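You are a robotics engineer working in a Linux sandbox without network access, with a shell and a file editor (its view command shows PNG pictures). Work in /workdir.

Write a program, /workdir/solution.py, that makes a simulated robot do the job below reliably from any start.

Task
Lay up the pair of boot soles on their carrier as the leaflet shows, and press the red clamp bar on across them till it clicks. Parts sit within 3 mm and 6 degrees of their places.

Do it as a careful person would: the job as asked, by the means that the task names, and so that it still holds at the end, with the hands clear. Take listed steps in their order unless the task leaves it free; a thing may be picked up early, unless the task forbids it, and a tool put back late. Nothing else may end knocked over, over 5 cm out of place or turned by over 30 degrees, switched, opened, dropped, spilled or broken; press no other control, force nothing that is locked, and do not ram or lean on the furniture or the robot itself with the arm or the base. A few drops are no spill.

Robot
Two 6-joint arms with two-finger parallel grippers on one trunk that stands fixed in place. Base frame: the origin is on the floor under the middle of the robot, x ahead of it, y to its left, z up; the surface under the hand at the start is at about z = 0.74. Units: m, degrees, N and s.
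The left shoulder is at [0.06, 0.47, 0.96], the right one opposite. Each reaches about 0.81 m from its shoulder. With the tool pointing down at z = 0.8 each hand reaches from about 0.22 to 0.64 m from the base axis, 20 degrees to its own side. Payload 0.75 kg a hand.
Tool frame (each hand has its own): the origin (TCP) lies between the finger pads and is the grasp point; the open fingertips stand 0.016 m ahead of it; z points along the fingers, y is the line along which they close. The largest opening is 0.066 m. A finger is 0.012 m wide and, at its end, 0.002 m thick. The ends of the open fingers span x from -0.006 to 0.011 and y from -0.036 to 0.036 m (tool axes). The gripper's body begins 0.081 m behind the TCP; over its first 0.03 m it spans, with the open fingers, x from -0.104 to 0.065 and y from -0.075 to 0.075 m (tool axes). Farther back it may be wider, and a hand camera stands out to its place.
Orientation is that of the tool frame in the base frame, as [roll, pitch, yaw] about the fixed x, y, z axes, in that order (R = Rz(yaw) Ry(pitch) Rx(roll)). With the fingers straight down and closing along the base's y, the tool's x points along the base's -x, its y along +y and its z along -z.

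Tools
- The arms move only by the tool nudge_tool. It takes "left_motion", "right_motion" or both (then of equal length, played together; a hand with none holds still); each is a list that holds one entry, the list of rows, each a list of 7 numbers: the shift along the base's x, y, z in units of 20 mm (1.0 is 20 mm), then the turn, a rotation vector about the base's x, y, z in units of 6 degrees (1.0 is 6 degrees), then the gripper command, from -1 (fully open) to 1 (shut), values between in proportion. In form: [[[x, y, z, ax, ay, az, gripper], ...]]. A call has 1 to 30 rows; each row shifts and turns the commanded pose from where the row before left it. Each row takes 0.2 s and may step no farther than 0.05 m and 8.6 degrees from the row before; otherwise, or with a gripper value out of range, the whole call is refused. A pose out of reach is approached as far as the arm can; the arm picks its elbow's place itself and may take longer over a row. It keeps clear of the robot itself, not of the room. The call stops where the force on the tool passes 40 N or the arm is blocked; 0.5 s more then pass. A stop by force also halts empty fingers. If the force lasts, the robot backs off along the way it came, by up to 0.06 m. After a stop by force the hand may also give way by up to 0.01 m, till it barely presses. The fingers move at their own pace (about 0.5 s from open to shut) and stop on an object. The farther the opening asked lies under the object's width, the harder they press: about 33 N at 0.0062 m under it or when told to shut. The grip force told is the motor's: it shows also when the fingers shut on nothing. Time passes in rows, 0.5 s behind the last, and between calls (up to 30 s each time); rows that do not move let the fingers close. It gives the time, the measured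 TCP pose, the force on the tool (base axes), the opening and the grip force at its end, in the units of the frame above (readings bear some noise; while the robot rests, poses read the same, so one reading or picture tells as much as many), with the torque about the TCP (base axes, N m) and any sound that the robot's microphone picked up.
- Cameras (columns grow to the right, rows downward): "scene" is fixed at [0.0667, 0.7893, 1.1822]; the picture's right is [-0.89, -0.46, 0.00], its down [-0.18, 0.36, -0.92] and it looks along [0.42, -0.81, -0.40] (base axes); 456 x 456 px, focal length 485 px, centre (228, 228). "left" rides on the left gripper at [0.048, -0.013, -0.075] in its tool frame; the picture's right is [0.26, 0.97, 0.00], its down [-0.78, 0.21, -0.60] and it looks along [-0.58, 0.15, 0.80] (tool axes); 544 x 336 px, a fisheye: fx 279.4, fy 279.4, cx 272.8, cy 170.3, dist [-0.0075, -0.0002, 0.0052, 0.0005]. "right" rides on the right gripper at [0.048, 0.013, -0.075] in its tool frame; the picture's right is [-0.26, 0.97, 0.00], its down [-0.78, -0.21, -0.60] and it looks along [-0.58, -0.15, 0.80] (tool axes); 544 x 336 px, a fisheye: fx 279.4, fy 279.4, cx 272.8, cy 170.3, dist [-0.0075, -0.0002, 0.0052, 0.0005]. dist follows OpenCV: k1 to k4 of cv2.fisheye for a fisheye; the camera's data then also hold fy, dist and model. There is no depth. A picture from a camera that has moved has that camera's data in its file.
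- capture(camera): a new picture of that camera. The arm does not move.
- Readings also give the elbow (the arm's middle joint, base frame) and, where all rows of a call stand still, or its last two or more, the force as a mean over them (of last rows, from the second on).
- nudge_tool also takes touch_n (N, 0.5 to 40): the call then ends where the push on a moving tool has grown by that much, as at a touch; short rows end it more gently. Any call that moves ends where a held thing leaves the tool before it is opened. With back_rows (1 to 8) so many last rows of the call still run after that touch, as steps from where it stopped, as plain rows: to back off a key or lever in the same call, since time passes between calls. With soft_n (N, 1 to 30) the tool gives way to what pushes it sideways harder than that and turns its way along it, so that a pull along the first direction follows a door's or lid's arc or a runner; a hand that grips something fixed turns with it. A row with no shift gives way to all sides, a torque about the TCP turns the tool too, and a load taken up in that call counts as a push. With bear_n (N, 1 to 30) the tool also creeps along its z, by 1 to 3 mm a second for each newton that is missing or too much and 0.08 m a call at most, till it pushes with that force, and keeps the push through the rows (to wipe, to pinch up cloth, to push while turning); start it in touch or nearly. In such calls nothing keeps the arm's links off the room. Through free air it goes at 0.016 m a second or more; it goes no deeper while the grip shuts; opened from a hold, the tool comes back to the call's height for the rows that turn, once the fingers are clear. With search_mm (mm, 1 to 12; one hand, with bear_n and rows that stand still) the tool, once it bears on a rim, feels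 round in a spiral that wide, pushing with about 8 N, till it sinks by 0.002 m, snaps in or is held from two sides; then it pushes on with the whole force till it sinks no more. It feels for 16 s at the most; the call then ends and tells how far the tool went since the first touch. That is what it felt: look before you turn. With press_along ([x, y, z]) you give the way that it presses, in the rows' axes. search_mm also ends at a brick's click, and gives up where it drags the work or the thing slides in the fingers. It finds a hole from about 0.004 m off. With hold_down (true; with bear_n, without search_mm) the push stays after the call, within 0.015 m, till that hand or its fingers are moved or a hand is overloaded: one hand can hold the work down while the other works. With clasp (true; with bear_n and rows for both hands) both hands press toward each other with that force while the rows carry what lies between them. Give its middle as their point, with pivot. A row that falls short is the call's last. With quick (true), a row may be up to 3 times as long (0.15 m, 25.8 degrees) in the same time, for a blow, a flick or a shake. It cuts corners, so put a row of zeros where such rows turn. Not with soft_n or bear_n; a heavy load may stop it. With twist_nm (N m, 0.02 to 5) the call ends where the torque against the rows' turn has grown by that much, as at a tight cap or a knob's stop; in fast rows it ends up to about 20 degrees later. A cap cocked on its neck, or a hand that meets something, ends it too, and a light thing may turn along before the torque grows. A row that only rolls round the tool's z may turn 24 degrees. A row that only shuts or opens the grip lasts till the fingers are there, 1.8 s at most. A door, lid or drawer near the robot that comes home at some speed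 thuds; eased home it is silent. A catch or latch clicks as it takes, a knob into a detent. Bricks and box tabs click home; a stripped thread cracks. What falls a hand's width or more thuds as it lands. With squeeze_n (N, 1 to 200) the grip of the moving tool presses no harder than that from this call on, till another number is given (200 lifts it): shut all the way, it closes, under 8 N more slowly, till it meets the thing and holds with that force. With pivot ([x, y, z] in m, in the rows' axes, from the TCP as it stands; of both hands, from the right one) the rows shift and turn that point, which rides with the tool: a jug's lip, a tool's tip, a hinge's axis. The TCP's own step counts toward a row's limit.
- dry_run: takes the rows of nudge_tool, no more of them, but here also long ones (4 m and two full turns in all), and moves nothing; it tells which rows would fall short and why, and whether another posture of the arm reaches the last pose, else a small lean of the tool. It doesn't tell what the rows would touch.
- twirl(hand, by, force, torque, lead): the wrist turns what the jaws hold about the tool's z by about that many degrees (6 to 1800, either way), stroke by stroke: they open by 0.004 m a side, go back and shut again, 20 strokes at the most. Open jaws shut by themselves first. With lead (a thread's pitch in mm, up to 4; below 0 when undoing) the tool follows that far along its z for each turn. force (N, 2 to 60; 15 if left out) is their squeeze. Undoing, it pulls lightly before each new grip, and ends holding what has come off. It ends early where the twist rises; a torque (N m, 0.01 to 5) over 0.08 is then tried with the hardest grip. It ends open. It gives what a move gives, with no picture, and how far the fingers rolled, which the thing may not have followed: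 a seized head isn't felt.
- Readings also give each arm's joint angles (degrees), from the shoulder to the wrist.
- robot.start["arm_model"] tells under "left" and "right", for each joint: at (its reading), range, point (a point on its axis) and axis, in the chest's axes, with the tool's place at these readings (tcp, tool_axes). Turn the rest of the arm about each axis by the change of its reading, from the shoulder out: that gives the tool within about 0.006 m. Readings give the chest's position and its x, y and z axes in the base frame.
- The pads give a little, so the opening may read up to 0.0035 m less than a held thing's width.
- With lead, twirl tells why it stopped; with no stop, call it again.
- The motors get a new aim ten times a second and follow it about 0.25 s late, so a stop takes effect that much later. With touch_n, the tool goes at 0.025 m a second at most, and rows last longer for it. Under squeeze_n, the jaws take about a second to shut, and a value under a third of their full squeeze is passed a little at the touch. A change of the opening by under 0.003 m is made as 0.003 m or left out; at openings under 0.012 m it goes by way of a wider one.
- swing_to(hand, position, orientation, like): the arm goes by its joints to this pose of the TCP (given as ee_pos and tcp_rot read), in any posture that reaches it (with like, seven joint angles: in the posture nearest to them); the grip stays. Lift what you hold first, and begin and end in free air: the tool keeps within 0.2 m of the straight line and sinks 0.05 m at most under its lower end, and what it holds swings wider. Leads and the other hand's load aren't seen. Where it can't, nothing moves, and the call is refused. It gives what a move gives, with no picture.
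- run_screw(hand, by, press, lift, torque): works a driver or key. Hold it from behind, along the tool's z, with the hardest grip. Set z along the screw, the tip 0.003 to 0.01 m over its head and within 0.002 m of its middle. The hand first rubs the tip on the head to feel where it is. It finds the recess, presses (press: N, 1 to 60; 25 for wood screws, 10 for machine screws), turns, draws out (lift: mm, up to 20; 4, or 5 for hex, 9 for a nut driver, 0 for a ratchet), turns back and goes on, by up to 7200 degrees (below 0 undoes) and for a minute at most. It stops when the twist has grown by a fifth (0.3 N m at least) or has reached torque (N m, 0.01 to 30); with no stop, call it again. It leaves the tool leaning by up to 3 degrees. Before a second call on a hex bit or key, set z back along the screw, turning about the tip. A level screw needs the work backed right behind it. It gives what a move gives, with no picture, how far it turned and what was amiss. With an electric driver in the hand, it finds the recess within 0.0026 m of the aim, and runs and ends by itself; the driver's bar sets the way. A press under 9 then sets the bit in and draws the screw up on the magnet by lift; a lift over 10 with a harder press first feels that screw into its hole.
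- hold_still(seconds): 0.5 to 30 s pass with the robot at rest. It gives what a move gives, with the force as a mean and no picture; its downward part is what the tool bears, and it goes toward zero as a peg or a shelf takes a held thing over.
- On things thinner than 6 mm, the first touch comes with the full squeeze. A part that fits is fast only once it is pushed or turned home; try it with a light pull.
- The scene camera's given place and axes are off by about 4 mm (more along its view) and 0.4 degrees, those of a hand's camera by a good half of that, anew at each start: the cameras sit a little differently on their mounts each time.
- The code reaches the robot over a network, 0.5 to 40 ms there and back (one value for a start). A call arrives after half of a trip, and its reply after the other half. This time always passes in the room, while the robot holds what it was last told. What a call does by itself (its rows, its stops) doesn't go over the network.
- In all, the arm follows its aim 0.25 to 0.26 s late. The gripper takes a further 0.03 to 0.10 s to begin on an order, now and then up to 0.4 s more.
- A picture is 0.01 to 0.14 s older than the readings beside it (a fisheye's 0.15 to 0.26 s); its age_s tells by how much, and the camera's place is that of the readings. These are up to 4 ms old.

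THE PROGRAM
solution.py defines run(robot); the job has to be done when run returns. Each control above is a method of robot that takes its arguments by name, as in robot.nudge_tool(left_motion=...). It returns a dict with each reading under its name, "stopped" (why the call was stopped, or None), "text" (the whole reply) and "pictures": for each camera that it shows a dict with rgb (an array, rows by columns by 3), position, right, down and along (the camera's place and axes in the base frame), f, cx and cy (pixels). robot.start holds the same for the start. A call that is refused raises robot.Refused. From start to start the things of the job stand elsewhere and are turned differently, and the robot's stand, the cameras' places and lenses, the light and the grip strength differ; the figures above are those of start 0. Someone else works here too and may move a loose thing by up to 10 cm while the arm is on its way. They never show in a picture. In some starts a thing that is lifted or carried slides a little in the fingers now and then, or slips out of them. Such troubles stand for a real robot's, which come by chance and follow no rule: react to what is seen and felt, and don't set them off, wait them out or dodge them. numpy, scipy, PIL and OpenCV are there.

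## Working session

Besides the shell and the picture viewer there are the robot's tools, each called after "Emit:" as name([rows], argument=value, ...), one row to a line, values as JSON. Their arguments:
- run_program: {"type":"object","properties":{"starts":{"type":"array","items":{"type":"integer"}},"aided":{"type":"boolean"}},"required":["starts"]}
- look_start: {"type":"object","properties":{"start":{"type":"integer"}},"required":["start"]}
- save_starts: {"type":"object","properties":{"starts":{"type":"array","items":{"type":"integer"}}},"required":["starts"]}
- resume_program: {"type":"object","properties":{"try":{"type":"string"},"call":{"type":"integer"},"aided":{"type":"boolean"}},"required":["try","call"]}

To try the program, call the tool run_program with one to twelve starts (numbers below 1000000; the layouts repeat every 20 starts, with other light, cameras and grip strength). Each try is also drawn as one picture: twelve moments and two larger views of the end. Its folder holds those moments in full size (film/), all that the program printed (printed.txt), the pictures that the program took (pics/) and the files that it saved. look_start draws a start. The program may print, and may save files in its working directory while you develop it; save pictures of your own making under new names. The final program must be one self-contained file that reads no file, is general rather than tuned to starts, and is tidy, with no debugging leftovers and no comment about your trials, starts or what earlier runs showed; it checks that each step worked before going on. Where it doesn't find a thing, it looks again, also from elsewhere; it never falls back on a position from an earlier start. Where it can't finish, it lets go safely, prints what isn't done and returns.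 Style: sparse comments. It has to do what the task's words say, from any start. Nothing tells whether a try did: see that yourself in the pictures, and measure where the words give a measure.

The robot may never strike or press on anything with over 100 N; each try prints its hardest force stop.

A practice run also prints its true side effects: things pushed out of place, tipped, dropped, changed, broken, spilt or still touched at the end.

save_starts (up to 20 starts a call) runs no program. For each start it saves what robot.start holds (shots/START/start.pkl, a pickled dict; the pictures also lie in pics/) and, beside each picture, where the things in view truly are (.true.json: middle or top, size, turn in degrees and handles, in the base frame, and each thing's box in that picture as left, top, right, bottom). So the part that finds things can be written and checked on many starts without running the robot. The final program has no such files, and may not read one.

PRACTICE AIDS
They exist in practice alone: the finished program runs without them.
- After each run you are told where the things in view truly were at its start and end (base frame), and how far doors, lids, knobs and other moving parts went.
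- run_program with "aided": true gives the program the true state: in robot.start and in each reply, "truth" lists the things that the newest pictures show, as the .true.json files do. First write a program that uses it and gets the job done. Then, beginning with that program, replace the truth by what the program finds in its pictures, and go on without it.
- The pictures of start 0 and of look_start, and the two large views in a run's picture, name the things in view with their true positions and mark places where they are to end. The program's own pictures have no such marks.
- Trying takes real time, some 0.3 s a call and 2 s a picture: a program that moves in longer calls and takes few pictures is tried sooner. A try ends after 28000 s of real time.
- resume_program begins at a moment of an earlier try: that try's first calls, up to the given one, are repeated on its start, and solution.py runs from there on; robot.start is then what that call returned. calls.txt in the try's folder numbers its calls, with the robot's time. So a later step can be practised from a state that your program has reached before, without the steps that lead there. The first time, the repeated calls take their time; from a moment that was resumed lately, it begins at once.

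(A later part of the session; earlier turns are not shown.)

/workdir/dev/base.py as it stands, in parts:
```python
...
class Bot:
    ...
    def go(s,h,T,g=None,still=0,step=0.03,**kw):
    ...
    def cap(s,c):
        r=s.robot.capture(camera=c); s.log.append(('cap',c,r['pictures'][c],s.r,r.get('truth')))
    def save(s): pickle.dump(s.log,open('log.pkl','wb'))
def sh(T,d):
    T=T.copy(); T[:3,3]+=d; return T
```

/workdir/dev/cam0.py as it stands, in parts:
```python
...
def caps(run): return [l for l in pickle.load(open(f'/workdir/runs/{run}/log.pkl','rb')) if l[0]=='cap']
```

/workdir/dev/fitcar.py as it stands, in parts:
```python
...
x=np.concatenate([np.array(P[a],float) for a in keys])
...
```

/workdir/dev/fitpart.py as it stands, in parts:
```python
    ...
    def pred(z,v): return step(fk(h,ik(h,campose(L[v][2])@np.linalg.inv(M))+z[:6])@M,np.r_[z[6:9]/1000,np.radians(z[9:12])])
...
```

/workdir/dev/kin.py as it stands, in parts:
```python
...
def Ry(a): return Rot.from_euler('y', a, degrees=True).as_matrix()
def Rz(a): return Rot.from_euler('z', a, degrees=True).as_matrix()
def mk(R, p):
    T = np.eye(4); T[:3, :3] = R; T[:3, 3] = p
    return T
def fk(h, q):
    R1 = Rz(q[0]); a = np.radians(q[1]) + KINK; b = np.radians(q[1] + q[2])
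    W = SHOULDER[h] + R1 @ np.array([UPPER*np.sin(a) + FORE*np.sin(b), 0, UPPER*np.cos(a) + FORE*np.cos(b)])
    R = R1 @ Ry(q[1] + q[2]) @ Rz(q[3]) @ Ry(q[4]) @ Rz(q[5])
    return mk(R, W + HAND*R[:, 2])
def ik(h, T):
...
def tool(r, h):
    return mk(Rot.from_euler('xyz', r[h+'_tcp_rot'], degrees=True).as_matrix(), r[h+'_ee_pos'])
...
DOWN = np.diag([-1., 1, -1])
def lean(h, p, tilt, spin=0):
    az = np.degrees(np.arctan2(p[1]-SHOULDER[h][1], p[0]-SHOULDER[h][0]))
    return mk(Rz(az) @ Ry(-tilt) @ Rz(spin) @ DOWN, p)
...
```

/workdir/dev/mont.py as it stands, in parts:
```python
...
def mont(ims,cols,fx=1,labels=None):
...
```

View /workdir/start0/pics/000_scene.png

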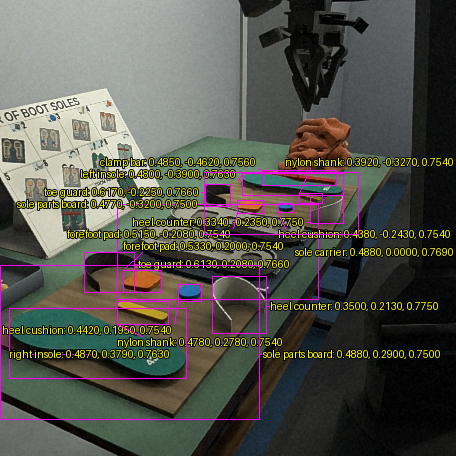

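```bash
cd /workdir; cat dev/fitpart.py dev/mont.py; cat shots/0/pics/000_scene.true.json | python3 -c "
import json,sys
d=json.load(sys.stdin)
for t in (d if isinstance(d,list) else d.get('things',d)): print(t)
"
```

```text
import sys
__name__='x'
exec(open('/workdir/dev/fitcar.py').read())
from scipy.optimize import least_squares
xc,Ts=pickle.load(open('dev/car.pkl','rb')); pc,CC=curves(xc)
def MOUNT(h):
    s=1 if h=='left' else -1
    return mk(Rz(-15*s)@Ry(-36.6)@Rz(90),[0.048,-0.0128*s,-0.075])
def calib(h):
    V=[v for v in Ts if L[v][1]==h]; M=MOUNT(h)
    def pred(z,v): return step(fk(h,ik(h,campose(L[v][2])@np.linalg.inv(M))+z[:6])@M,np.r_[z[6:9]/1000,np.radians(z[9:12])])
    def res(z): return np.array([np.r_[(Ts[v][:3,3]-T[:3,3])*1000,Rot.from_matrix(Ts[v][:3,:3]@T[:3,:3].T).as_rotvec(degrees=True)] for v in V for T in [pred(z,v)]])
    s=least_squares(lambda z:np.r_[(res(z)/[.5,.5,.5,.1,.1,.1]).ravel(),z/[2,2,2,2,2,2,2,2,2,.3,.3,.3]],np.zeros(12))
    return lambda v:pred(s.x,v)
CAL={h:calib(h) for h in ['left','right']}
def unit(v): return v/np.linalg.norm(v,axis=-1,keepdims=True)
class Solid:
    def __init__(s,V,closed,rows=6):
        # V[i,j]: stations i, section corners j ; closed prism: j=(bottom,top); wall: (outer bottom, outer top, inner top, inner bottom)
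        s.V=V; n,m=V.shape[:2]; X=[];Tn=[];A=[];B=[]
        t=unit(np.roll(V,-1,0)-np.roll(V,1,0) if closed else np.gradient(V,axis=0))
        e=np.roll(V,-1,1)-V
        if closed:
            side=unit(np.cross(t[:,0],e[:,0])); up=np.tile([0,0,1.],(n,1))
            X+=[V[:,0],V[:,1]];Tn+=[t[:,0],t[:,1]];A+=[side,side];B+=[-up,up]; walls=[(0,side)]
            s.faces=[V[:,0],V[:,1]]+[np.array([V[i-1,0],V[i,0],V[i,1],V[i-1,1]]) for i in range(n)]
        else:
            F=unit(np.cross(t,e))
            for j in range(4): X.append(V[:,j]);Tn.append(t[:,j]);A.append(F[:,j]);B.append(F[:,j-1])
            walls=[(0,F[:,0]),(2,F[:,2])]
            s.faces=[np.array([V[i-1,j-1],V[i,j-1],V[i,j],V[i-1,j]]) for i in range(1,n) for j in range(4)]
        for j,F in walls:
            a=F+np.roll(F,1,0); b=F+np.roll(F,-1,0)
            if not closed: a[0]=-t[0,0]; b[-1]=t[-1,0]
            for k in (np.arange(rows)+.5)/rows: X.append(V[:,j]+e[:,j]*k);Tn.append(unit(e[:,j]));A.append(unit(a));B.append(unit(b))
        s.X,s.T,s.A,s.B=map(np.vstack,(X,Tn,A,B))
    def mask(s,p,T):
        m=np.zeros((336*2,544*2),np.uint8)
        for f in s.faces: cv2.fillPoly(m,[((proj(p,T,f)*2+.5)*16).astype(np.int32)],1,8,4)
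        return m
    def sil(s,p,T,fm):
        c=T[:3,3]-s.X; i=np.where((s.A*c).sum(1)*(s.B*c).sum(1)<0)[0]
        uv=proj(p,T,s.X[i]); o=np.cross(s.T[i],c[i]); o=unit(o)*np.sign((o*(s.A[i]+s.B[i])).sum(1))[:,None]
        t=unit(proj(p,T,s.X[i]+s.T[i]*1e-5)-uv); n=np.c_[t[:,1],-t[:,0]]; n*=np.sign((n*(proj(p,T,s.X[i]+o*1e-5)-uv)).sum(1))[:,None]
        ok=(uv>5).all(1)&(uv<[538,330]).all(1); m=s.mask(p,T); u=((uv+n*1.5)*2+.5).round().astype(int).clip(0,[1087,671]); ok&=m[u[:,1],u[:,0]]==0
        u=uv.round().astype(int).clip(0,[543,335]); ok&=~fm[u[:,1],u[:,0]]
        return i[ok],uv[ok],n[ok]
def prism(Q,h,ch=0):
    return Solid(np.stack([np.c_[Q,np.zeros(len(Q))],np.c_[Q-normals2(Q,True)*ch,np.full(len(Q),h)]],1)/1000,True,2)
def wall(curve,z):
    off,t,fl,cut=z[:4]; n=41; u=np.linspace(-1,1,n)
    s=np.r_[0,np.cumsum(np.linalg.norm(np.diff(curve,axis=0),axis=1))]; ss=np.linspace(cut,s[-1]-cut,n)
    cs=CubicSpline(s,curve); Q=cs(ss); d=unit(cs(ss,1)); N=np.c_[d[:,1],-d[:,0]]
    h=CubicSpline([-1,-.75,-.5,-.25,0,.25,.5,.75,1],np.r_[z[4:9][::-1],z[5:9]])(u)
    Q=Q+N*(off+z[9]*u**2+z[10]*u**4)[:,None]
    f=lambda o,hh:np.c_[Q+N*(o+fl*hh/100)[:,None],hh]
    return Solid(np.stack([f(t,0*h),f(t,h),f(0,h),f(0,0*h)],1)/1000,False)
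def fitshape(make,z,sig,obs,Rs=[8,6,4,4,3,3,2,2,2,1.5,1.5],name='a',show=None):
    z=np.array(z,float); z0=z.copy(); sig=np.array(sig,float); nx=len(z)
    objs=[o for o,_ in obs]; V=[(k,v) for k,(o,vs) in enumerate(obs) for v in vs]
    C={v:(Ts[v] if v in Ts else CAL[L[v][1]](v)) for _,v in V}; D=np.zeros((len(V),6)); O=np.zeros((len(objs),4))
    def rel(k,a,v,O,D): return step(np.linalg.inv(objs[k]@mk(Rz(O[k,2]),[O[k,0]/1000,O[k,1]/1000,O[k,3]/1000]))@C[v],D[a])
    for it,R in enumerate(Rs):
        S=make(z); dX=np.stack([(make(z+np.eye(nx)[k]*1e-3).X-S.X)/1e-3 for k in range(nx)],-1)
        N=nx+O.size+D.size; H=np.zeros((N,N)); b=np.zeros(N); rs=[]
        for a,(k,v) in enumerate(V):
            p=L[v][2]; T=rel(k,a,v,O,D); i,uv,n=S.sil(p,T,FM[L[v][1]]); r,ok,g=edge(p['rgb'].astype(np.float32),uv,n,R,None,4); i,uv,n,r=i[ok],uv[ok],n[ok],r[ok]
            X=S.X[i]; G=np.stack([((proj(p,T,X+np.eye(3)[j]*1e-6)-uv)*n).sum(1)/1e-6 for j in range(3)],1)
            JO=np.stack([((proj(p,rel(k,a,v,O+np.eye(4)[j]*1e-3,D),X)-uv)*n).sum(1)/1e-3 for j in range(4)],1)
            J=np.hstack([np.einsum('ij,ijk->ik',G,dX[i]),JO,jac(p,T,X,n)]); w=1/(1+(r/(R/4))**2)/(R/3)**2
            idx=np.r_[:nx,nx+4*k:nx+4*k+4,nx+O.size+6*a:nx+O.size+6*a+6]; H[np.ix_(idx,idx)]+=(J.T*w)@J; b[idx]+=(J.T*w)@r; rs.append(r)
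        W=np.r_[1/sig**2,np.full(O.size,.1),np.concatenate([np.array([1/.0008**2]*3+[1/.003**2]*3)*(100 if v in Ts else 1) for _,v in V])]
        d=np.linalg.solve(H+np.diag(W),b-W*np.r_[z-z0,O.ravel(),D.ravel()]); z+=d[:nx]; O+=d[nx:nx+O.size].reshape(O.shape); D+=d[nx+O.size:].reshape(D.shape)
    print(name,z.round(2).tolist(),'O',O.round(2).tolist(),'res',[np.median(abs(r)).round(2).item() for r in rs]); S=make(z); print(' size',(np.ptp(S.V.reshape(-1,3),axis=0)*1000).round(1),(S.V.reshape(-1,3).min(0)*1000).round(1))
    ims=[]
    for a,(k,v) in enumerate(V):
        p=L[v][2]; T=rel(k,a,v,O,D); i,uv,n=S.sil(p,T,FM[L[v][1]]); im=draw(p,T,S.X[i],3); c=(uv.min(0)+uv.max(0))*1.5; w=int(np.ptp(uv,axis=0).max()*3+30)
        ims.append(cv2.resize(cv2.getRectSubPix(im,(w,w),tuple(map(float,c))),(380,380),interpolation=cv2.INTER_AREA))
    return z,ims
def sym(Q):
    Q=resample(Q,61,False); ch=Q[-1]-Q[0]; a=np.degrees(np.arctan2(ch[1],ch[0]))-90; c=(Q[0]+Q[-1])/2; P=rot2(Q-c,-a,0)
    M=P[::-1]*[1,-1]; print('asym',abs(P-M).max(),'yaw',a,'origin',c); return (P+M)/2
heelc=sym(CC['heel'][0]); toec=sym(CC['toe'][0])
def at(x,y,yaw,z=.749,back=0): return mk(Rz(yaw+90),[x,y,z])@mk(np.eye(3),[-back,0,0])
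if 'wall' in sys.argv:
    print(heelc[::6].round(2).tolist(),toec[::6].round(2).tolist())
    z,a=fitshape(lambda z:wall(heelc,z),[.86,2.3,7.6,2.2,50.5,48.4,42.5,34.4,22,0,0],[1,1,10,3,5,5,5,5,8,.5,.5],[(at(.35,.213,71+180,back=.032),[1,2,3,32,33,34,35,36,37,38]),(at(.334,-.235,-85+180,back=.032),[52,53])],name='heel')
    z,b=fitshape(lambda z:wall(toec,z),[.87,2.3,5,2,33,32,29,25,17,0,0],[1,1,10,3,5,5,5,5,8,.5,.5],[(at(.613,.208,-90,back=.03),[0,12,15,18,19,20,21,23]),(at(.617,-.225,-69,back=.03),[39,45,46,47])],name='toe')
    cv2.imwrite('v/a.png',mont(a[2:]+b[1:-1],5))

if 'flat' in sys.argv:
    t=np.linspace(0,2*np.pi,48,endpoint=False)
    z,a=fitshape(lambda z:prism(z[0]*np.c_[np.cos(t),np.sin(t)],z[1],z[2]),[19,10,0],[1,1,1],[(at(.442,.195,-90),[1,2,4,5,11,12,22,25,32,33,34,36,37])],name='cushion')
    z,b=fitshape(lambda z:prism(rounded([(-z[0]/2,-z[1]/2),(z[0]/2,-z[1]/2),(z[0]/2,z[1]/2),(-z[0]/2,z[1]/2)],z[2],100),z[3],z[4]),[90,18,6,10,0],[1,1,2,1,1],[(at(.478,.278,-90),[1,2,5,25,26,29,33,37])],name='shank')
    z,c=fitshape(lambda z:prism(rounded([(-z[0]/2,-z[1]/2),(z[0]/2,-z[2]/2),(z[0]/2,z[2]/2),(-z[0]/2,z[1]/2)],z[3],80),z[4],z[5]),[52,42,60,10.5,10,0],[1,2,2,2,1,1],[(at(.533,.2,-90),[0,5,10,12,18,22,23,24,37])],name='pad')
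    z,d=fitshape(lambda z:prism(rounded([(-z[0]/2,-z[1]/2),(z[0]/2,-z[1]/2),(z[0]/2,z[1]/2),(-z[0]/2,z[1]/2)],z[2],160),z[3],z[4]),[210,24,1.5,14,0],[.1,1,1,1,1],[(at(.485,-.462,-87),[48,49,50,51,52,53])],name='bar')
    cv2.imwrite('v/a.png',mont(a[4:8]+b[3:7]+c[4:8]+d[:4],4))
if 'insole' in sys.argv:
    ims=[rect(L[v][2],CAL['left'](v),.766,(-.16,.16),(-.07,.07),0.0004,0.01,(.487,.379)) for v in [27,29,30,31]]
    ims+=[rect(L[v][2],Ts[v],.7793,(-.16,.16),(-.14,0),0.0004,0.01,(.488,0)) for v in [41]]
    cv2.imwrite('v/b.png',mont(ims,2))
import cv2, numpy as np
def mont(ims,cols,fx=1,labels=None):
    out=[]
    for k,i in enumerate(ims):
        i=cv2.resize(i,None,fx=fx,fy=fx,interpolation=cv2.INTER_CUBIC if fx>1 else cv2.INTER_AREA) if fx!=1 else i.copy()
        i=np.ascontiguousarray(i)
        if labels is not None: cv2.putText(i,str(labels[k]),(4,16),0,.55,(0,0,0),3); cv2.putText(i,str(labels[k]),(4,16),0,.55,(255,255,255),1)
        out.append(i)
    H=max(i.shape[0] for i in out);W=max(i.shape[1] for i in out)
    out=[np.pad(i,((0,H-i.shape[0]),(0,W-i.shape[1]),(0,0))) for i in out]
    while len(out)%cols: out.append(np.zeros_like(out[0]))
    return np.vstack([np.hstack(out[i:i+cols]) for i in range(0,len(out),cols)])
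{'name': 'sole carrier', 'centre': [0.488, 0.0, 0.769], 'size': [0.27, 0.33, 0.058], 'yaw': -90.0, 'tilt': 0, 'foot_top_z': [0.74, 0.798], 'box': [117, 204, 318, 299]}
{'name': 'heel counter', 'centre': [0.35, 0.213, 0.775], 'size': [0.078, 0.064, 0.052], 'yaw': 71.0, 'tilt': 0, 'foot_top_z': [0.749, 0.801], 'box': [212, 276, 266, 333]}
{'name': 'toe guard', 'centre': [0.613, 0.208, 0.766], 'size': [0.098, 0.06, 0.034], 'yaw': -90.0, 'tilt': 0, 'foot_top_z': [0.749, 0.783], 'box': [84, 252, 134, 292]}
{'name': 'heel cushion', 'centre': [0.442, 0.195, 0.754], 'size': [0.038, 0.038, 0.01], 'yaw': -113.0, 'tilt': 0, 'foot_top_z': [0.749, 0.759], 'box': [178, 284, 201, 301]}
{'name': 'nylon shank', 'centre': [0.478, 0.278, 0.754], 'size': [0.018, 0.09, 0.01], 'yaw': -90.0, 'tilt': 0, 'foot_top_z': [0.749, 0.759], 'box': [117, 301, 168, 324]}
{'name': 'forefoot pad', 'centre': [0.533, 0.2, 0.754], 'size': [0.056, 0.052, 0.01], 'yaw': -90.0, 'tilt': 0, 'foot_top_z': [0.749, 0.759], 'box': [123, 270, 161, 292]}
{'name': 'left insole', 'centre': [0.48, -0.39, 0.763], 'size': [0.094, 0.281, 0.005], 'yaw': -87.0, 'tilt': 0, 'foot_top_z': [0.761, 0.766], 'box': [242, 173, 343, 195]}
{'name': 'heel counter', 'centre': [0.334, -0.235, 0.775], 'size': [0.078, 0.064, 0.052], 'yaw': -85.0, 'tilt': 0, 'foot_top_z': [0.749, 0.801], 'box': [310, 195, 343, 223]}
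{'name': 'toe guard', 'centre': [0.617, -0.225, 0.766], 'size': [0.098, 0.06, 0.034], 'yaw': -69.0, 'tilt': 0, 'foot_top_z': [0.749, 0.783], 'box': [205, 184, 230, 206]}
{'name': 'heel cushion', 'centre': [0.438, -0.243, 0.754], 'size': [0.038, 0.038, 0.01], 'yaw': 78.0, 'tilt': 0, 'foot_top_z': [0.749, 0.759], 'box': [278, 203, 293, 212]}
{'name': 'nylon shank', 'centre': [0.392, -0.327, 0.754], 'size': [0.018, 0.09, 0.01], 'yaw': -104.0, 'tilt': 0, 'foot_top_z': [0.749, 0.759], 'box': [299, 193, 322, 203]}
{'name': 'forefoot pad', 'centre': [0.515, -0.208, 0.754], 'size': [0.056, 0.052, 0.01], 'yaw': -87.0, 'tilt': 0, 'foot_top_z': [0.749, 0.759], 'box': [237, 200, 263, 213]}
{'name': 'right insole', 'centre': [0.487, 0.379, 0.763], 'size': [0.094, 0.281, 0.005], 'yaw': -90.0, 'tilt': 0, 'foot_top_z': [0.761, 0.766], 'box': [9, 308, 186, 378]}
{'name': 'clamp bar', 'centre': [0.485, -0.462, 0.756], 'size': [0.21, 0.024, 0.014], 'yaw': -177.0, 'tilt': 0, 'foot_top_z': [0.749, 0.763], 'box': [262, 170, 336, 185]}
{'name': 'sole parts board', 'centre': [0.477, -0.32, 0.75], 'size': [0.32, 0.33, 0.021], 'yaw': -87.0, 'tilt': 0, 'foot_top_z': [0.74, 0.761], 'box': [204, 172, 358, 234]}
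{'name': 'sole parts board', 'centre': [0.488, 0.29, 0.75], 'size': [0.28, 0.33, 0.021], 'yaw': -90.0, 'tilt': 0, 'foot_top_z': [0.74, 0.761], 'box': [0, 265, 259, 419]}
```

```bash
cd /workdir; cat > dev/t.py <<'E'
exec(open('/workdir/dev/fitlib.py').read())
L=caps('004_start0')
cv2.imwrite('v/a.png',mont([np.ascontiguousarray(L[v][2]['rgb'][...,::-1]) for v in [0,3,6,14,19,22,26,30,34,45,48,52]],3))
E
python3 dev/t.py
```

```text
(no output)
```

View /workdir/v/a.png

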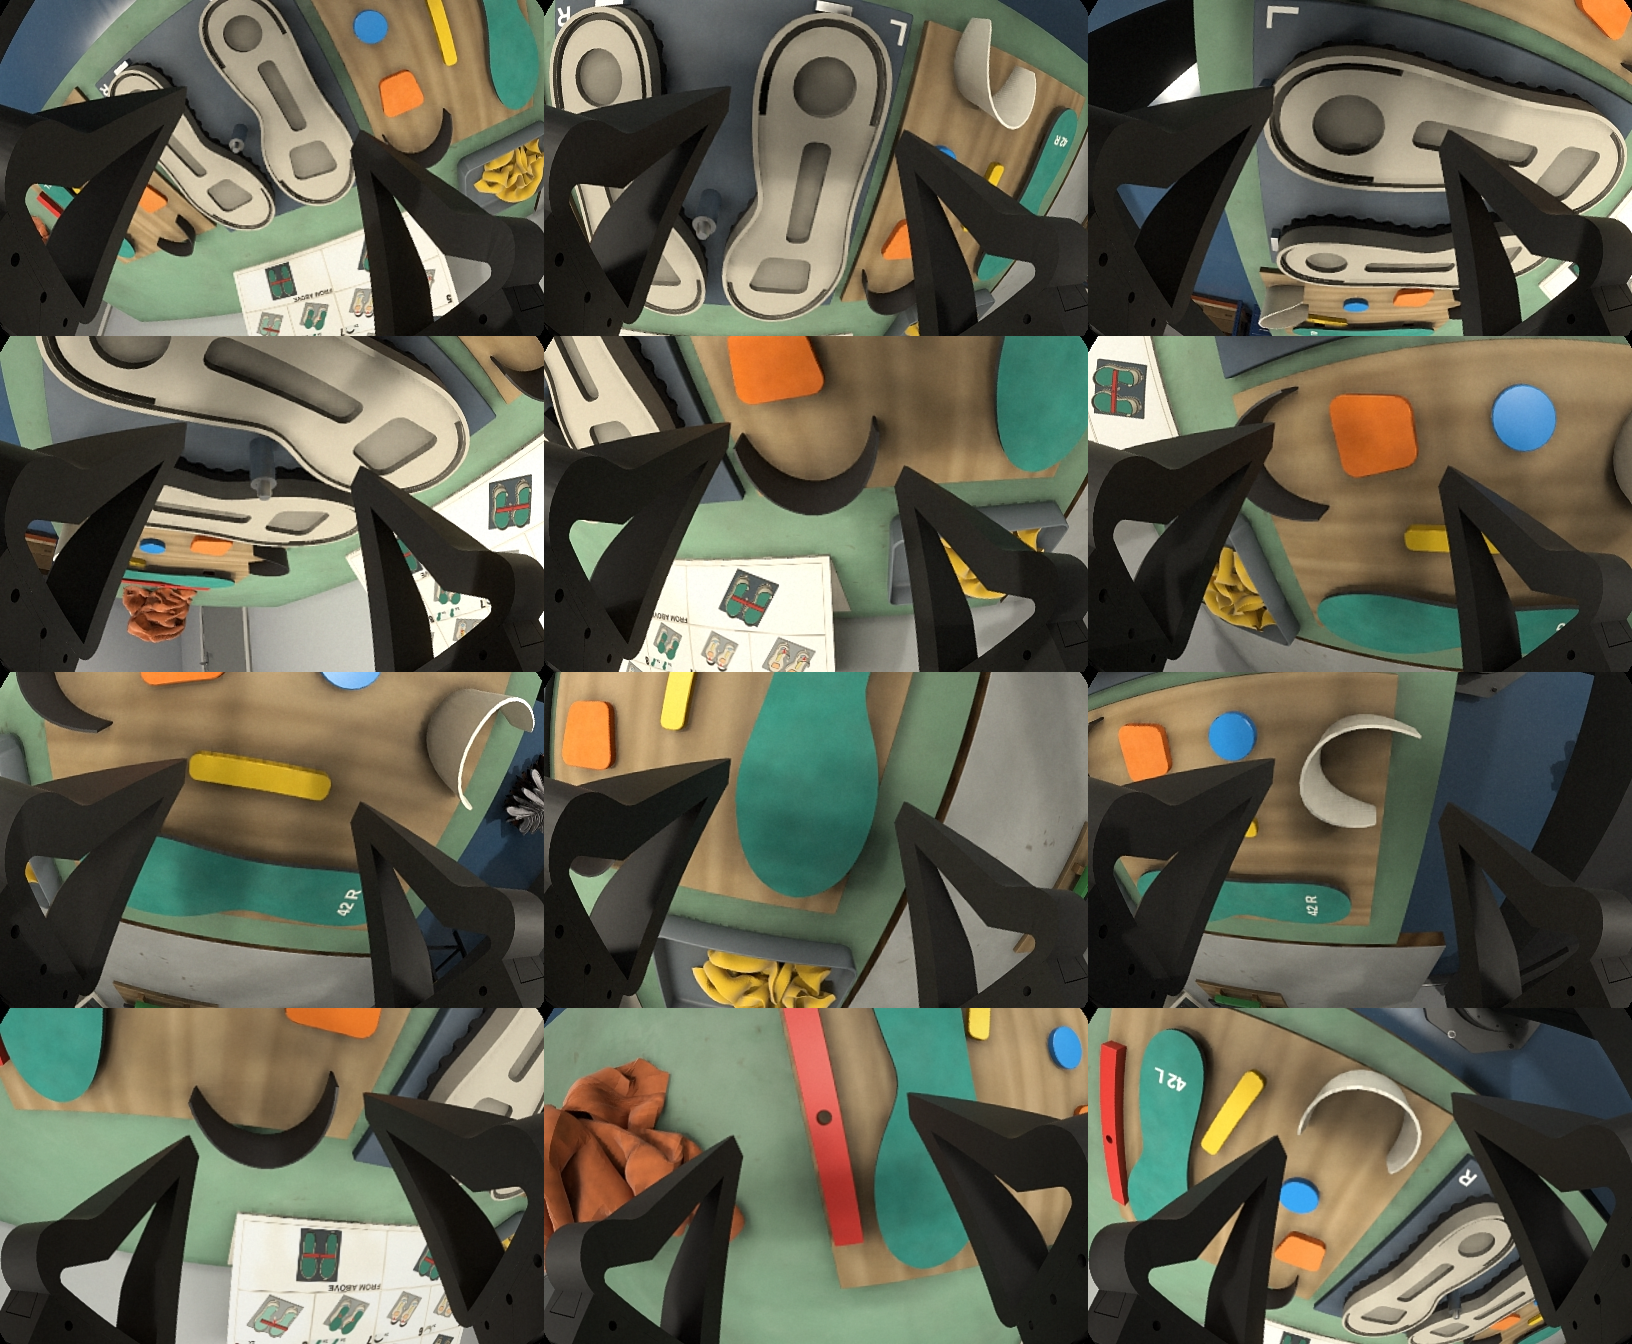

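```bash
cd /workdir; cat > dev/t.py <<'E'
import sys; sys.argv=['x']
exec(open('/workdir/dev/fitpart.py').read().replace("return lambda v:pred(s.x,v)","print(h,s.x.round(3).tolist()); return lambda v:pred(s.x,v)"))
E
python3 dev/t.py
cat > dev/e3.py <<'E'
def run(robot):
    np.set_printoptions(precision=3,suppress=True,linewidth=200)
    b=Bot(robot); h='left'
    T=lean(h,[.47,.10,.88],15); b.go(h,T,g=1,still=3)
    q=ik(h,T)
    def to(q,still=0,**kw):
        T=fk(h,q); C=b.cmd[h]
        row=[float(x) for x in [*((T[:3,3]-C[:3,3])/.02),*(Rot.from_matrix(T[:3,:3]@C[:3,:3].T).as_rotvec(degrees=True)/6),1]]
        r=robot.nudge_tool(left_motion=[[row]+[[0,0,0,0,0,0,1]]*still],**kw); b.cmd[h]=T; b.r=r; return r
    print(b.r['text'])
    for j,band in enumerate([.3,2.2,1.2,1.,.6,1.]):
        out=[]
        q[j]+=3; to(q,1)
        for s in [.04]*10+[-band/6]*8+[-.04]*10+[band/6]*8:
            q[j]+=s; r=to(q); m=ik(h,tool(r,h)); out.append((q[j],m[j]))
        o=np.array(out); print('joint',j); print((o[:,0]-o[0,0]).round(2).tolist()); print((o[:,1]-o[0,0]).round(3).tolist())
        q[j]-=3; to(q,1)
    print(r['left_ee_pos'],r['left_tcp_rot'],r['left_joint angles'])
    for name,p,z0 in [('floor',[.466-.004,.097-.004],.778),('board',[.485-.004,.165-.004],.749)]:
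        b.go(h,lean(h,[*p,.86],0),still=1)
        T=lean(h,[*p,z0+.016+.018],0); b.go(h,T,still=1,step=.01); b.cap(h)
        out=[]
        for k in range(26):
            T=sh(T,[0,0,-.0015]); r=to(ik(h,T)); M=tool(r,h); out.append([T[2,3]*1000,*(M[:3,3]*1000),*r['left_force']])
            if k in (8,14,20,25): b.cap(h)
        print(name); print(np.array(out).round(1))
        b.go(h,lean(h,[*p,.86],0),still=1)
    T=lean(h,[*p,.749+.016+.025],0); b.go(h,T,still=1,step=.01)
    r=robot.nudge_tool(left_motion=[[[0,0,-.1,0,0,0,1]]*25],touch_n=3); print(r['text'])
    for k in range(2):
        r=robot.nudge_tool(left_motion=[[[0,0,0,0,0,0,1]]*2]); print(r['left_ee_pos'],r['left_force'])
    for k in range(8):
        r=robot.nudge_tool(left_motion=[[[0,0,.25,0,0,0,1]]]); print(r['left_ee_pos'],r['left_tcp_rot'],r['left_force'])
    b.save()
E
cat dev/kin.py dev/base.py dev/e3.py > solution.py
```

```text
left [0.527, 0.784, -1.11, -0.303, 2.082, 0.42, 0.274, 1.435, 0.534, -0.089, 0.055, 0.046]
right [1.328, 0.423, -0.17, -3.575, -1.051, -1.464, -1.053, 0.44, -0.71, -0.234, 0.021, 0.0]
asym 0.03983002293016469 yaw -180.0001120364173 origin [-83.      73.9444]
asym 0.39417020298509087 yaw -6.492108860530848 origin [84.8548 62.4441]
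```

Emit:
run_program(starts=[0], aided=true)

```text
start 0: the program ran to its end; ended at 229 s after 309 calls; force stops 0; side effects: none; picture: runs/005_start0/film.png
truly, at the start (base frame, m): sole carrier middle [0.488, 0.0, 0.769], turned -90.0 degrees; heel counter middle [0.35, 0.213, 0.775], turned 71.0 degrees; toe guard middle [0.613, 0.208, 0.766], turned -90.0 degrees; heel cushion middle [0.442, 0.195, 0.754], turned -113.0 degrees; nylon shank middle [0.478, 0.278, 0.754], turned -90.0 degrees; forefoot pad middle [0.533, 0.2, 0.754], turned -90.0 degrees; left insole middle [0.48, -0.39, 0.763], turned -87.0 degrees; heel counter middle [0.334, -0.235, 0.775], turned -85.0 degrees; toe guard middle [0.617, -0.225, 0.766], turned -69.0 degrees; heel cushion middle [0.438, -0.243, 0.754], turned 78.0 degrees; nylon shank middle [0.392, -0.327, 0.754], turned -104.0 degrees; forefoot pad middle [0.515, -0.208, 0.754], turned -87.0 degrees; right insole middle [0.487, 0.379, 0.763], turned -90.0 degrees; clamp bar middle [0.485, -0.462, 0.756], turned -177.0 degrees; sole parts board middle [0.477, -0.32, 0.75], turned -87.0 degrees; sole parts board middle [0.488, 0.29, 0.75], turned -90.0 degrees
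truly, at the end (base frame, m): sole carrier middle [0.486, 0.004, 0.769], turned -90.0 degrees; heel counter middle [0.35, 0.213, 0.775], turned 71.0 degrees; toe guard middle [0.613, 0.208, 0.766], turned -90.0 degrees; heel cushion middle [0.442, 0.195, 0.754], turned -113.0 degrees; nylon shank middle [0.478, 0.278, 0.754], turned -90.0 degrees; forefoot pad middle [0.533, 0.2, 0.754], turned -90.0 degrees; left insole middle [0.48, -0.39, 0.763], turned -87.0 degrees; heel counter middle [0.334, -0.235, 0.775], turned -85.0 degrees; toe guard middle [0.617, -0.225, 0.766], turned -69.0 degrees; heel cushion middle [0.438, -0.243, 0.754], turned 78.0 degrees; nylon shank middle [0.392, -0.327, 0.754], turned -104.0 degrees; forefoot pad middle [0.515, -0.208, 0.754], turned -87.0 degrees; right insole middle [0.488, 0.379, 0.763], turned -90.0 degrees; clamp bar middle [0.485, -0.462, 0.756], turned -177.0 degrees; sole parts board middle [0.488, 0.29, 0.75], turned -90.0 degrees; sole parts board middle [0.477, -0.32, 0.75], turned -87.0 degrees
77.6 164.9 770.4  -0.7   1.2   1.9]
 [763.5 477.5 164.9 769.1  -0.2   1.4   1.4]
 [762.  477.5 165.  767.7  -0.6   0.1   0.9]
 [760.5 477.8 165.  766.3   0.    0.4   1.9]
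 [759.  477.6 165.  765.   -0.6   0.4   1.1]
 [757.5 477.9 164.8 764.6  -0.9   0.9   6.7]
 [756.  478.  164.8 764.5  -1.4   0.3   9.5]
 [754.5 478.2 164.7 764.4  -2.7   2.9  11.8]
 [753.  478.3 164.6 764.4  -4.1   1.9  13.5]
 [751.5 478.6 164.4 764.4  -4.5   2.2  14.6]
 [750.  478.6 164.2 764.3  -6.7   3.2  13.2]
 [748.5 479.4 163.7 764.3  -5.2   3.5  16.4]
 [747.  479.6 163.6 764.3  -5.1   4.5  17.6]
 [745.5 479.7 163.5 764.2  -7.8   5.7  19.6]
 [744.  479.8 163.5 764.2  -8.1   6.3  21.7]]
go left [0.481 0.161 0.86 ] err [ -8.6   7.  -20.5] q [-35.7  40.8  70.6  -1.3  71.3   1.1] dq [ 0.56  1.13  2.12 -1.34 -0.63  1.11] [-0.5, 0.9, -2.6]  215.0
go left [0.481 0.161 0.79 ] err [-2.5  3.4  7. ] q [-35.7  44.   73.3  -1.3  62.5   1.1] dq [ 0.56 -1.57  1.57 -1.24 -0.19  1.06] [1.1, 0.0, 0.8]  217.1
clock: 221.2
left_ee_pos: [0.478, 0.165, 0.7647]
left_tcp_rot: [-178.9, 0.0, 143.8]
left_force: [0.9, -0.1, 0.9]
left_wrist_torque: [-0.1, -0.13, -0.02]
left_finger_gap: 0.0
left_gripper_force: 25.2
left_joint angles: [35.7, 47.3, 0.0, 73.8, 1.3, 58.9, -1.2]
left_elbow: [0.272, 0.3181, 1.1201]
right_ee_pos: [0.3722, -0.1905, 1.0184]
right_tcp_rot: [-179.7, -0.8, -179.9]
right_force: [-1.1, 0.7, -0.9]
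right_wrist_torque: [0.02, 0.0, 0.03]
right_finger_gap: 0.066
right_gripper_force: 0.1
right_joint angles: [41.7, 12.4, 0.0, 81.8, 0.3, 86.6, 41.5]
right_elbow: [0.1521, -0.3883, 1.2399]
left joints allow a turn about the tool's z of: [170.0, -170.0]
chest position: [0.0001, -0.0, 0.96]
chest axes: [[1.0, 0.0, 0.0], [0.0, 1.0, 0.0], [0.0, 0.0, 1.0]]
stopped in row 18 (left hand): the force on the tool changed by as much as was asked; the commanded pose now lies on the row's line, as far along as the tool got
[0.4766, 0.1663, 0.7647] [-1.1, -0.5, -0.4]
[0.4766, 0.1663, 0.7647] [-0.8, 0.4, -0.4]
[0.475, 0.1674, 0.765] [-179.0, -1.1, 143.9] [0.5, 0.4, -0.3]
[0.4735, 0.1684, 0.765] [-179.0, -1.6, 143.9] [0.8, -0.7, -1.6]
[0.4719, 0.1695, 0.7654] [-179.0, -2.2, 143.8] [1.3, -0.7, -1.2]
[0.4713, 0.1701, 0.7688] [-179.0, -2.4, 143.9] [1.1, -1.6, -2.4]
[0.4712, 0.1701, 0.7735] [-179.0, -2.5, 143.9] [1.5, -0.7, -2.6]
[0.4702, 0.1706, 0.7774] [-179.0, -2.8, 143.9] [-1.1, 0.2, -2.0]
[0.4703, 0.1704, 0.7825] [-179.0, -2.7, 143.9] [-0.6, 0.2, -1.9]
[0.4708, 0.1703, 0.7873] [-179.0, -2.7, 143.8] [-0.3, -0.3, -2.1]
```

```bash
cd /workdir; sed -n '22,78p' runs/005_start0/printed.txt | cut -c1-420
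```

```text
chest position: [0.0001, -0.0, 0.96]
chest axes: [[1.0, 0.0, 0.0], [0.0, 1.0, 0.0], [0.0, 0.0, 1.0]]
joint 0
[0.0, 0.04, 0.08, 0.12, 0.16, 0.2, 0.24, 0.28, 0.32, 0.36, 0.31, 0.26, 0.21, 0.16, 0.11, 0.06, 0.01, -0.04, -0.08, -0.12, -0.16, -0.2, -0.24, -0.28, -0.32, -0.36, -0.4, -0.44, -0.39, -0.34, -0.29, -0.24, -0.19, -0.14, -0.09, -0.04]
[0.275, 0.289, 0.339, 0.346, 0.45, 0.466, 0.537, 0.544, 0.551, 0.558, 0.566, 0.573, 0.601, 0.601, 0.601, 0.592, 0.51, 0.501, 0.446, 0.437, 0.411, 0.386, 0.338, 0.297, 0.288, 0.163, 0.157, 0.157, 0.148, 0.141, 0.141, 0.134, 0.141, 0.209, 0.209, 0.304]
joint 1
[0.0, 0.04, 0.08, 0.12, 0.16, 0.2, 0.24, 0.28, 0.32, 0.36, -0.01, -0.37, -0.74, -1.11, -1.47, -1.84, -2.21, -2.57, -2.61, -2.65, -2.69, -2.73, -2.77, -2.81, -2.85, -2.89, -2.93, -2.97, -2.61, -2.24, -1.87, -1.51, -1.14, -0.77, -0.41, -0.04]
[-1.081, -1.089, -1.092, -1.03, -1.023, -0.796, -0.721, -0.721, -0.705, -0.705, -0.682, -0.655, -0.723, -0.669, -0.696, -0.713, -0.716, -1.081, -1.089, -1.151, -1.128, -1.132, -1.249, -1.253, -1.268, -1.277, -1.557, -1.579, -1.599, -1.632, -1.643, -1.661, -1.663, -1.698, -1.364, -1.231]
joint 2
[0.0, 0.04, 0.08, 0.12, 0.16, 0.2, 0.24, 0.28, 0.32, 0.36, 0.16, -0.04, -0.24, -0.44, -0.64, -0.84, -1.04, -1.24, -1.28, -1.32, -1.36, -1.4, -1.44, -1.48, -1.52, -1.56, -1.6, -1.64, -1.44, -1.24, -1.04, -0.84, -0.64, -0.44, -0.24, -0.04]
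[1.176, 1.217, 1.234, 1.253, 1.269, 1.294, 1.376, 1.266, 1.254, 1.227, 1.388, 1.31, 1.204, 0.749, 0.776, 0.471, 0.474, 0.286, 0.181, 0.013, -0.046, -0.112, -0.059, -0.15, -0.315, -0.281, -0.347, -0.269, -0.355, -0.335, -0.113, 0.157, 0.423, 0.491, 1.176, 1.2]
joint 3
[0.0, 0.04, 0.08, 0.12, 0.16, 0.2, 0.24, 0.28, 0.32, 0.36, 0.19, 0.03, -0.14, -0.31, -0.47, -0.64, -0.81, -0.97, -1.01, -1.05, -1.09, -1.13, -1.17, -1.21, -1.25, -1.29, -1.33, -1.37, -1.21, -1.04, -0.87, -0.71, -0.54, -0.37, -0.21, -0.04]
[-1.82, -1.823, -1.823, -1.826, -1.829, -1.704, -1.005, -1.033, -1.031, -1.031, -1.032, -1.12, -1.339, -1.557, -1.79, -2.004, -1.99, -2.207, -2.205, -2.424, -2.427, -2.427, -2.427, -2.425, -2.427, -2.646, -2.646, -2.648, -2.646, -2.646, -2.311, -2.18, -2.183, -2.181, -2.092, -1.656]
joint 4
[0.0, 0.04, 0.08, 0.12, 0.16, 0.2, 0.24, 0.28, 0.32, 0.36, 0.26, 0.16, 0.06, -0.04, -0.14, -0.24, -0.34, -0.44, -0.48, -0.52, -0.56, -0.6, -0.64, -0.68, -0.72, -0.76, -0.8, -0.84, -0.74, -0.64, -0.54, -0.44, -0.34, -0.24, -0.14, -0.04]
[-0.068, -0.068, -0.09, -0.09, -0.111, -0.125, -0.147, 0.014, 0.003, -0.026, -0.036, 0.05, 0.076, 0.23, 0.072, -0.082, -0.056, 0.004, -0.093, -0.043, -0.007, -0.11, -0.088, -0.257, -0.397, -0.397, -0.327, -0.316, -0.451, -0.43, -0.439, -0.451, -0.451, -0.472, -0.335, -0.338]
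joint 5
[0.0, 0.04, 0.08, 0.12, 0.16, 0.2, 0.24, 0.28, 0.32, 0.36, 0.19, 0.03, -0.14, -0.31, -0.47, -0.64, -0.81, -0.97, -1.01, -1.05, -1.09, -1.13, -1.17, -1.21, -1.25, -1.29, -1.33, -1.37, -1.21, -1.04, -0.87, -0.71, -0.54, -0.37, -0.21, -0.04]
[0.676, 0.666, 0.666, 0.655, 0.616, 1.091, 1.088, 1.219, 1.873, 1.873, 1.882, 1.889, 1.506, 1.516, 1.123, 1.13, 0.755, 0.755, 0.737, 0.736, 0.744, 0.372, 0.38, 0.397, 0.272, 0.262, 0.262, 0.262, 0.262, 0.252, 0.252, 0.411, 0.403, 0.394, 0.863, 1.335]
[0.4665, 0.1045, 0.8751] [-179.6, 14.0, 134.9] [41.5, 34.2, 0.0, 76.4, 1.5, 55.6, -4.4]
go left [0.462 0.093 0.86 ] err [-2.9  5.4  1.5] q [-42.5  45.   58.3  -1.3  77.    0.9] dq [ 0.64 -1.38  2.29 -1.23 -0.7   0.86] [-4.7, 3.9, 0.4]  169.6
go left [0.462 0.093 0.812] err [-1.6  4.4  5.7] q [-42.5  48.2  61.   -1.3  70.8   0.9] dq [ 0.66 -1.52  1.79 -1.27 -0.36  0.92] [1.5, -0.9, 0.9]  171.3
floor
[[810.5 460.   97.3 816.6  -0.4  -0.4   1.2]
 [809.  460.4  97.2 814.7   1.2  -0.8   1.6]
 [807.5 460.3  97.2 813.7   1.   -0.8   1.2]
 [806.  460.2  97.1 812.2   0.7  -0.1   1.7]
 [804.5 460.3  97.1 811.1   1.2  -0.5   1.5]
 [803.  460.4  97.  809.6   0.7  -0.2   1.3]
 [801.5 460.5  96.8 808.    0.9  -0.1   1.7]
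 [800.  460.4  96.9 805.6   0.5   0.6   1.9]
 [798.5 460.7  96.6 804.7   0.8  -0.7   1.6]
 [797.  460.3  96.9 802.1   0.6  -0.4   1.5]
 [795.5 460.6  96.5 800.8   1.1  -1.4   0.9]
 [794.  460.5  97.  799.5  -0.1   0.1   1.3]
 [792.5 460.4  96.7 797.9   1.5  -0.4   1.5]
 [791.  460.3  96.5 796.9   0.8  -0.6   1. ]
 [789.5 460.3  96.5 794.7   0.8  -1.    2.3]
 [788.  460.4  96.5 794.1  -0.2   0.    1.3]
 [786.5 460.5  96.5 793.5   0.6   0.    7.5]
 [785.  460.6  96.5 793.5  -0.3   1.4   9.6]
 [783.5 460.6  96.4 793.4  -2.2   2.1  10.4]
 [782.  460.7  96.4 793.4  -3.4   3.6  13. ]
 [780.5 460.7  96.4 793.3  -4.    4.2  15.3]
 [779.  460.7  96.4 793.3  -4.6   3.7  16.2]
 [777.5 460.8  96.4 793.2  -4.3   4.9  20.5]
 [776.  460.8  96.4 793.2  -5.    5.1  21.4]
 [774.5 461.4  96.  793.3  -6.3   6.   21.1]
 [773.  461.5  96.  793.3  -7.3   6.9  21.8]]
go left [0.462 0.093 0.86 ] err [ -7.5   6.8 -22.5] q [-42.7  47.7  57.9  -1.4  77.2   0.9] dq [ 0.49  1.36  1.92 -1.4  -0.46  0.94] [-1.0, 0.3, -1.6]  191.3
go left [0.481 0.161 0.86 ] err [ -5.8   4.4 -15.7] q [-35.9  41.   69.2  -1.   72.2   0.8] dq [ 0.36  1.31  0.79 -0.93  0.21  0.66] [5.3, -3.5, -0.3]  192.6
go left [0.481 0.161 0.783] err [-2.9  2.7  6.3] q [-35.8  44.8  73.4  -1.2  61.8   1. ] dq [ 0.44 -1.43  1.46 -1.14 -0.12  1.  ] [-0.4, 0.6, 1.3]  194.9
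board
[[781.5 477.8 164.  788.2   1.1  -1.2   1.5]
 [780.  478.  163.9 786.8   0.9  -0.5   2. ]
 [778.5 477.8 163.8 785.3   1.2  -0.2   1.9]
```

```bash
cd /workdir; cat > dev/e4.py <<'E'
def run(robot):
    np.set_printoptions(precision=3,suppress=True,linewidth=200)
    b=Bot(robot); rng=np.random.default_rng(1); data=[]
    for h,s in (('left',1),('right',-1)):
        T=lean(h,[.42,.25*s,.95],10)
        r=robot.swing_to(hand=h,position=[float(v) for v in T[:3,3]],orientation=[float(v) for v in Rot.from_matrix(T[:3,:3]).as_euler('xyz',degrees=True)])
        print(r['clock'],r['stopped'],ik(h,tool(r,h))-ik(h,T),r['text'][-200:]); b.cmd[h]=T; b.r=r
    def to(Q,n,still=0):
        kw={}
        for h,q in Q.items():
            q0=ik(h,b.cmd[h]); rows=[]
            for k in range(1,n+1):
                T=fk(h,q0+(q-q0)*k/n); C=b.cmd[h]
                rows.append([float(x) for x in [*((T[:3,3]-C[:3,3])/.02),*(Rot.from_matrix(T[:3,:3]@C[:3,:3].T).as_rotvec(degrees=True)/6),-1]]); b.cmd[h]=T
            kw[h+'_motion']=[rows+[[0,0,0,0,0,0,-1]]*still]
        return robot.nudge_tool(**kw)
    for it in range(14):
        while True:
            p=[rng.uniform(.32,.62),rng.uniform(.14,.42),rng.uniform(.89,.93)]; tl=rng.uniform(-10,35); sp=rng.uniform(-160,160); az=rng.uniform(-40,40); Q={}
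            for h,s in (('left',1),('right',-1)):
                a=np.degrees(np.arctan2(p[1]*s-.47*s,p[0]-.06))
                Q[h]=ik(h,mk(Rz(a+az*s)@Ry(-tl)@Rz(sp*s)@DOWN,[p[0],p[1]*s,p[2]]))
            if Q['left'] is not None and Q['left'][2]>25 and Q['left'][4]>20 and abs(Q['left'][5])<165: break
        n=int(max(abs(Q[h]-ik(h,b.cmd[h])).max() for h in Q)/5)+6
        Q0={h:ik(h,b.cmd[h]) for h in Q}
        m=int(np.ceil(n/25))
        for k in range(1,m+1): to({h:Q0[h]+(Q[h]-Q0[h])*k/m for h in Q},n//m+1)
        d=rng.choice([-1,1],6)*np.array([1,3.6,2,2,1.5,2])
        for rep,(sg,n) in enumerate([(1,3),(-1,3),(1,3),(-1,6),(1,6),(-1,1),(1,1)]):
            QQ={h:Q[h]+d*sg/2 for h in Q}; r=to(QQ,n); r2=to(QQ,1)
            for h in Q: data.append((h,it,n,QQ[h],np.sign(d*sg),ik(h,tool(r,h)),ik(h,tool(r2,h)),rep))
    pickle.dump(data,open('data.pkl','wb'))
E
cat dev/kin.py dev/base.py dev/e4.py > solution.py
```

```text
(no output)
```

Emit:
run_program(starts=[0,1], aided=true)

```text
start 0: the program crashed; ended at 156 s after 122 calls; force stops 0; side effects: none; picture: runs/006_start0/film.png
truly, at the start (base frame, m): sole carrier middle [0.488, 0.0, 0.769], turned -90.0 degrees; heel counter middle [0.35, 0.213, 0.775], turned 71.0 degrees; toe guard middle [0.613, 0.208, 0.766], turned -90.0 degrees; heel cushion middle [0.442, 0.195, 0.754], turned -113.0 degrees; nylon shank middle [0.478, 0.278, 0.754], turned -90.0 degrees; forefoot pad middle [0.533, 0.2, 0.754], turned -90.0 degrees; left insole middle [0.48, -0.39, 0.763], turned -87.0 degrees; heel counter middle [0.334, -0.235, 0.775], turned -85.0 degrees; toe guard middle [0.617, -0.225, 0.766], turned -69.0 degrees; heel cushion middle [0.438, -0.243, 0.754],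 turned 78.0 degrees; nylon shank middle [0.392, -0.327, 0.754], turned -104.0 degrees; forefoot pad middle [0.515, -0.208, 0.754], turned -87.0 degrees; right insole middle [0.487, 0.379, 0.763], turned -90.0 degrees; clamp bar middle [0.485, -0.462, 0.756], turned -177.0 degrees; sole parts board middle [0.477, -0.32, 0.75], turned -87.0 degrees; sole parts board middle [0.488, 0.29, 0.75], turned -90.0 degrees
truly, at the end (base frame, m): sole carrier middle [0.488, 0.0, 0.769], turned -90.0 degrees; heel counter middle [0.35, 0.213, 0.775], turned 71.0 degrees; toe guard middle [0.613, 0.208, 0.766], turned -90.0 degrees; heel cushion middle [0.442, 0.195, 0.754], turned -113.0 degrees; nylon shank middle [0.478, 0.278, 0.754], turned -90.0 degrees; forefoot pad middle [0.533, 0.2, 0.754], turned -90.0 degrees; left insole middle [0.48, -0.39, 0.763], turned -87.0 degrees; heel counter middle [0.334, -0.235, 0.775], turned -85.0 degrees; toe guard middle [0.617, -0.225, 0.766], turned -69.0 degrees; heel cushion middle [0.438, -0.243, 0.754], turned 78.0 degrees; nylon shank middle [0.392, -0.327, 0.754], turned -104.0 degrees; forefoot pad middle [0.515, -0.208, 0.754], turned -87.0 degrees; right insole middle [0.487, 0.379, 0.763], turned -90.0 degrees; clamp bar middle [0.485, -0.462, 0.756], turned -177.0 degrees; sole parts board middle [0.488, 0.29, 0.75], turned -90.0 degrees; sole parts board middle [0.477, -0.32, 0.75], turned -87.0 degrees
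1.5 None [-0.149  2.402 -0.422  0.011  0.82  -0.083] right_joint angles: [41.8, 12.3, 0.0, 81.9, 0.2, 86.5, 41.6]
right_elbow: [0.1508, -0.3882, 1.2401]
chest position: [0.0001, -0.0, 0.96]
chest axes: [[1.0, 0.0, 0.0], [0.0, 1.0, 0.0], [0.0, 0.0, 1.0]]
2.7 None [ 0.093  2.058 -0.053  0.05   0.295  0.394] right_joint angles: [31.5, 10.9, 0.0, 100.7, 0.1, 60.8, 0.4]
right_elbow: [0.1579, -0.4098, 1.2429]
chest position: [0.0001, -0.0, 0.96]
chest axes: [[1.0, 0.0, 0.0], [0.0, 1.0, 0.0], [0.0, 0.0, 1.0]]
Traceback (most recent call last):
  File "solution.py", line 97, in run
    QQ={h:Q[h]+d*sg/2 for h in Q}; r=to(QQ,n); r2=to(QQ,1)
                                     ~~^^^^^^
  File "solution.py", line 83, in to
    return robot.nudge_tool(**kw)
           ~~~~~~~~~~~~~~~~^^^^^^
Refused: row 1 steps farther than a row can; nothing moved

start 1: the program crashed; ended at 160 s after 122 calls; force stops 0; side effects: none; picture: runs/006_start1/film.png
truly, at the start (base frame, m): sole carrier middle [0.538, -0.05, 0.769], turned -90.0 degrees; heel counter middle [0.396, 0.161, 0.775], turned 35.0 degrees; toe guard middle [0.69, 0.163, 0.765], turned 176.0 degrees; heel cushion middle [0.498, 0.131, 0.754], turned -25.0 degrees; nylon shank middle [0.56, 0.228, 0.754], turned -94.0 degrees; forefoot pad middle [0.583, 0.15, 0.754], turned -90.0 degrees; left insole middle [0.537, -0.429, 0.763], turned -90.0 degrees; heel counter middle [0.43, -0.272, 0.775], turned 78.0 degrees; toe guard middle [0.714, -0.285, 0.764], turned -98.0 degrees; heel cushion middle [0.532, -0.279, 0.754], turned 85.0 degrees; nylon shank middle [0.528, -0.328, 0.754], turned -90.0 degrees; forefoot pad middle [0.619, -0.246, 0.754], turned -176.0 degrees; right insole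 middle [0.537, 0.329, 0.763], turned -90.0 degrees; clamp bar middle [0.573, -0.514, 0.756], turned -178.0 degrees; sole parts board middle [0.538, -0.36, 0.75], turned -90.0 degrees; sole parts board middle [0.538, 0.24, 0.75], turned -90.0 degrees
truly, at the end (base frame, m): sole carrier middle [0.538, -0.05, 0.769], turned -90.0 degrees; heel counter middle [0.396, 0.161, 0.775], turned 35.0 degrees; toe guard middle [0.69, 0.163, 0.765], turned 176.0 degrees; heel cushion middle [0.498, 0.131, 0.754], turned -25.0 degrees; nylon shank middle [0.56, 0.228, 0.754], turned -94.0 degrees; forefoot pad middle [0.583, 0.15, 0.754], turned -90.0 degrees; left insole middle [0.537, -0.429, 0.763], turned -90.0 degrees; heel counter middle [0.43, -0.272, 0.775], turned 78.0 degrees; toe guard middle [0.714, -0.285, 0.764], turned -98.0 degrees; heel cushion middle [0.532, -0.279, 0.754], turned 85.0 degrees; nylon shank middle [0.528, -0.328, 0.754], turned -90.0 degrees; forefoot pad middle [0.619, -0.246, 0.754], turned -176.0 degrees; right insole middle [0.537, 0.329, 0.763], turned -90.0 degrees; clamp bar middle [0.573, -0.514, 0.756], turned -178.0 degrees; sole parts board middle [0.538, 0.24, 0.75], turned -90.0 degrees; sole parts board middle [0.538, -0.36, 0.75], turned -90.0 degrees
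1.4 None [-0.12   2.317 -0.245  0.023  0.327 -0.159] .1
right_joint angles: [36.3, 14.0, 0.0, 82.0, 0.1, 84.7, 36.2]
right_elbow: [0.165, -0.393, 1.237]
chest position: [0.0001, -0.0, 0.96]
chest axes: [[1.0, 0.0, 0.0], [0.0, 1.0, 0.0], [0.0, 0.0, 1.0]]
2.6 None [ 0.133  2.138 -0.073  0.045  0.334  0.436] 
right_joint angles: [31.6, 10.9, 0.0, 100.8, 0.0, 60.7, 0.4]
right_elbow: [0.158, -0.4099, 1.2431]
chest position: [0.0001, -0.0, 0.96]
chest axes: [[1.0, 0.0, 0.0], [0.0, 1.0, 0.0], [0.0, 0.0, 1.0]]
Traceback (most recent call last):
  File "solution.py", line 97, in run
    QQ={h:Q[h]+d*sg/2 for h in Q}; r=to(QQ,n); r2=to(QQ,1)
                                     ~~^^^^^^
  File "solution.py", line 83, in to
    return robot.nudge_tool(**kw)
           ~~~~~~~~~~~~~~~~^^^^^^
Refused: row 1 steps farther than a row can; nothing moved
```

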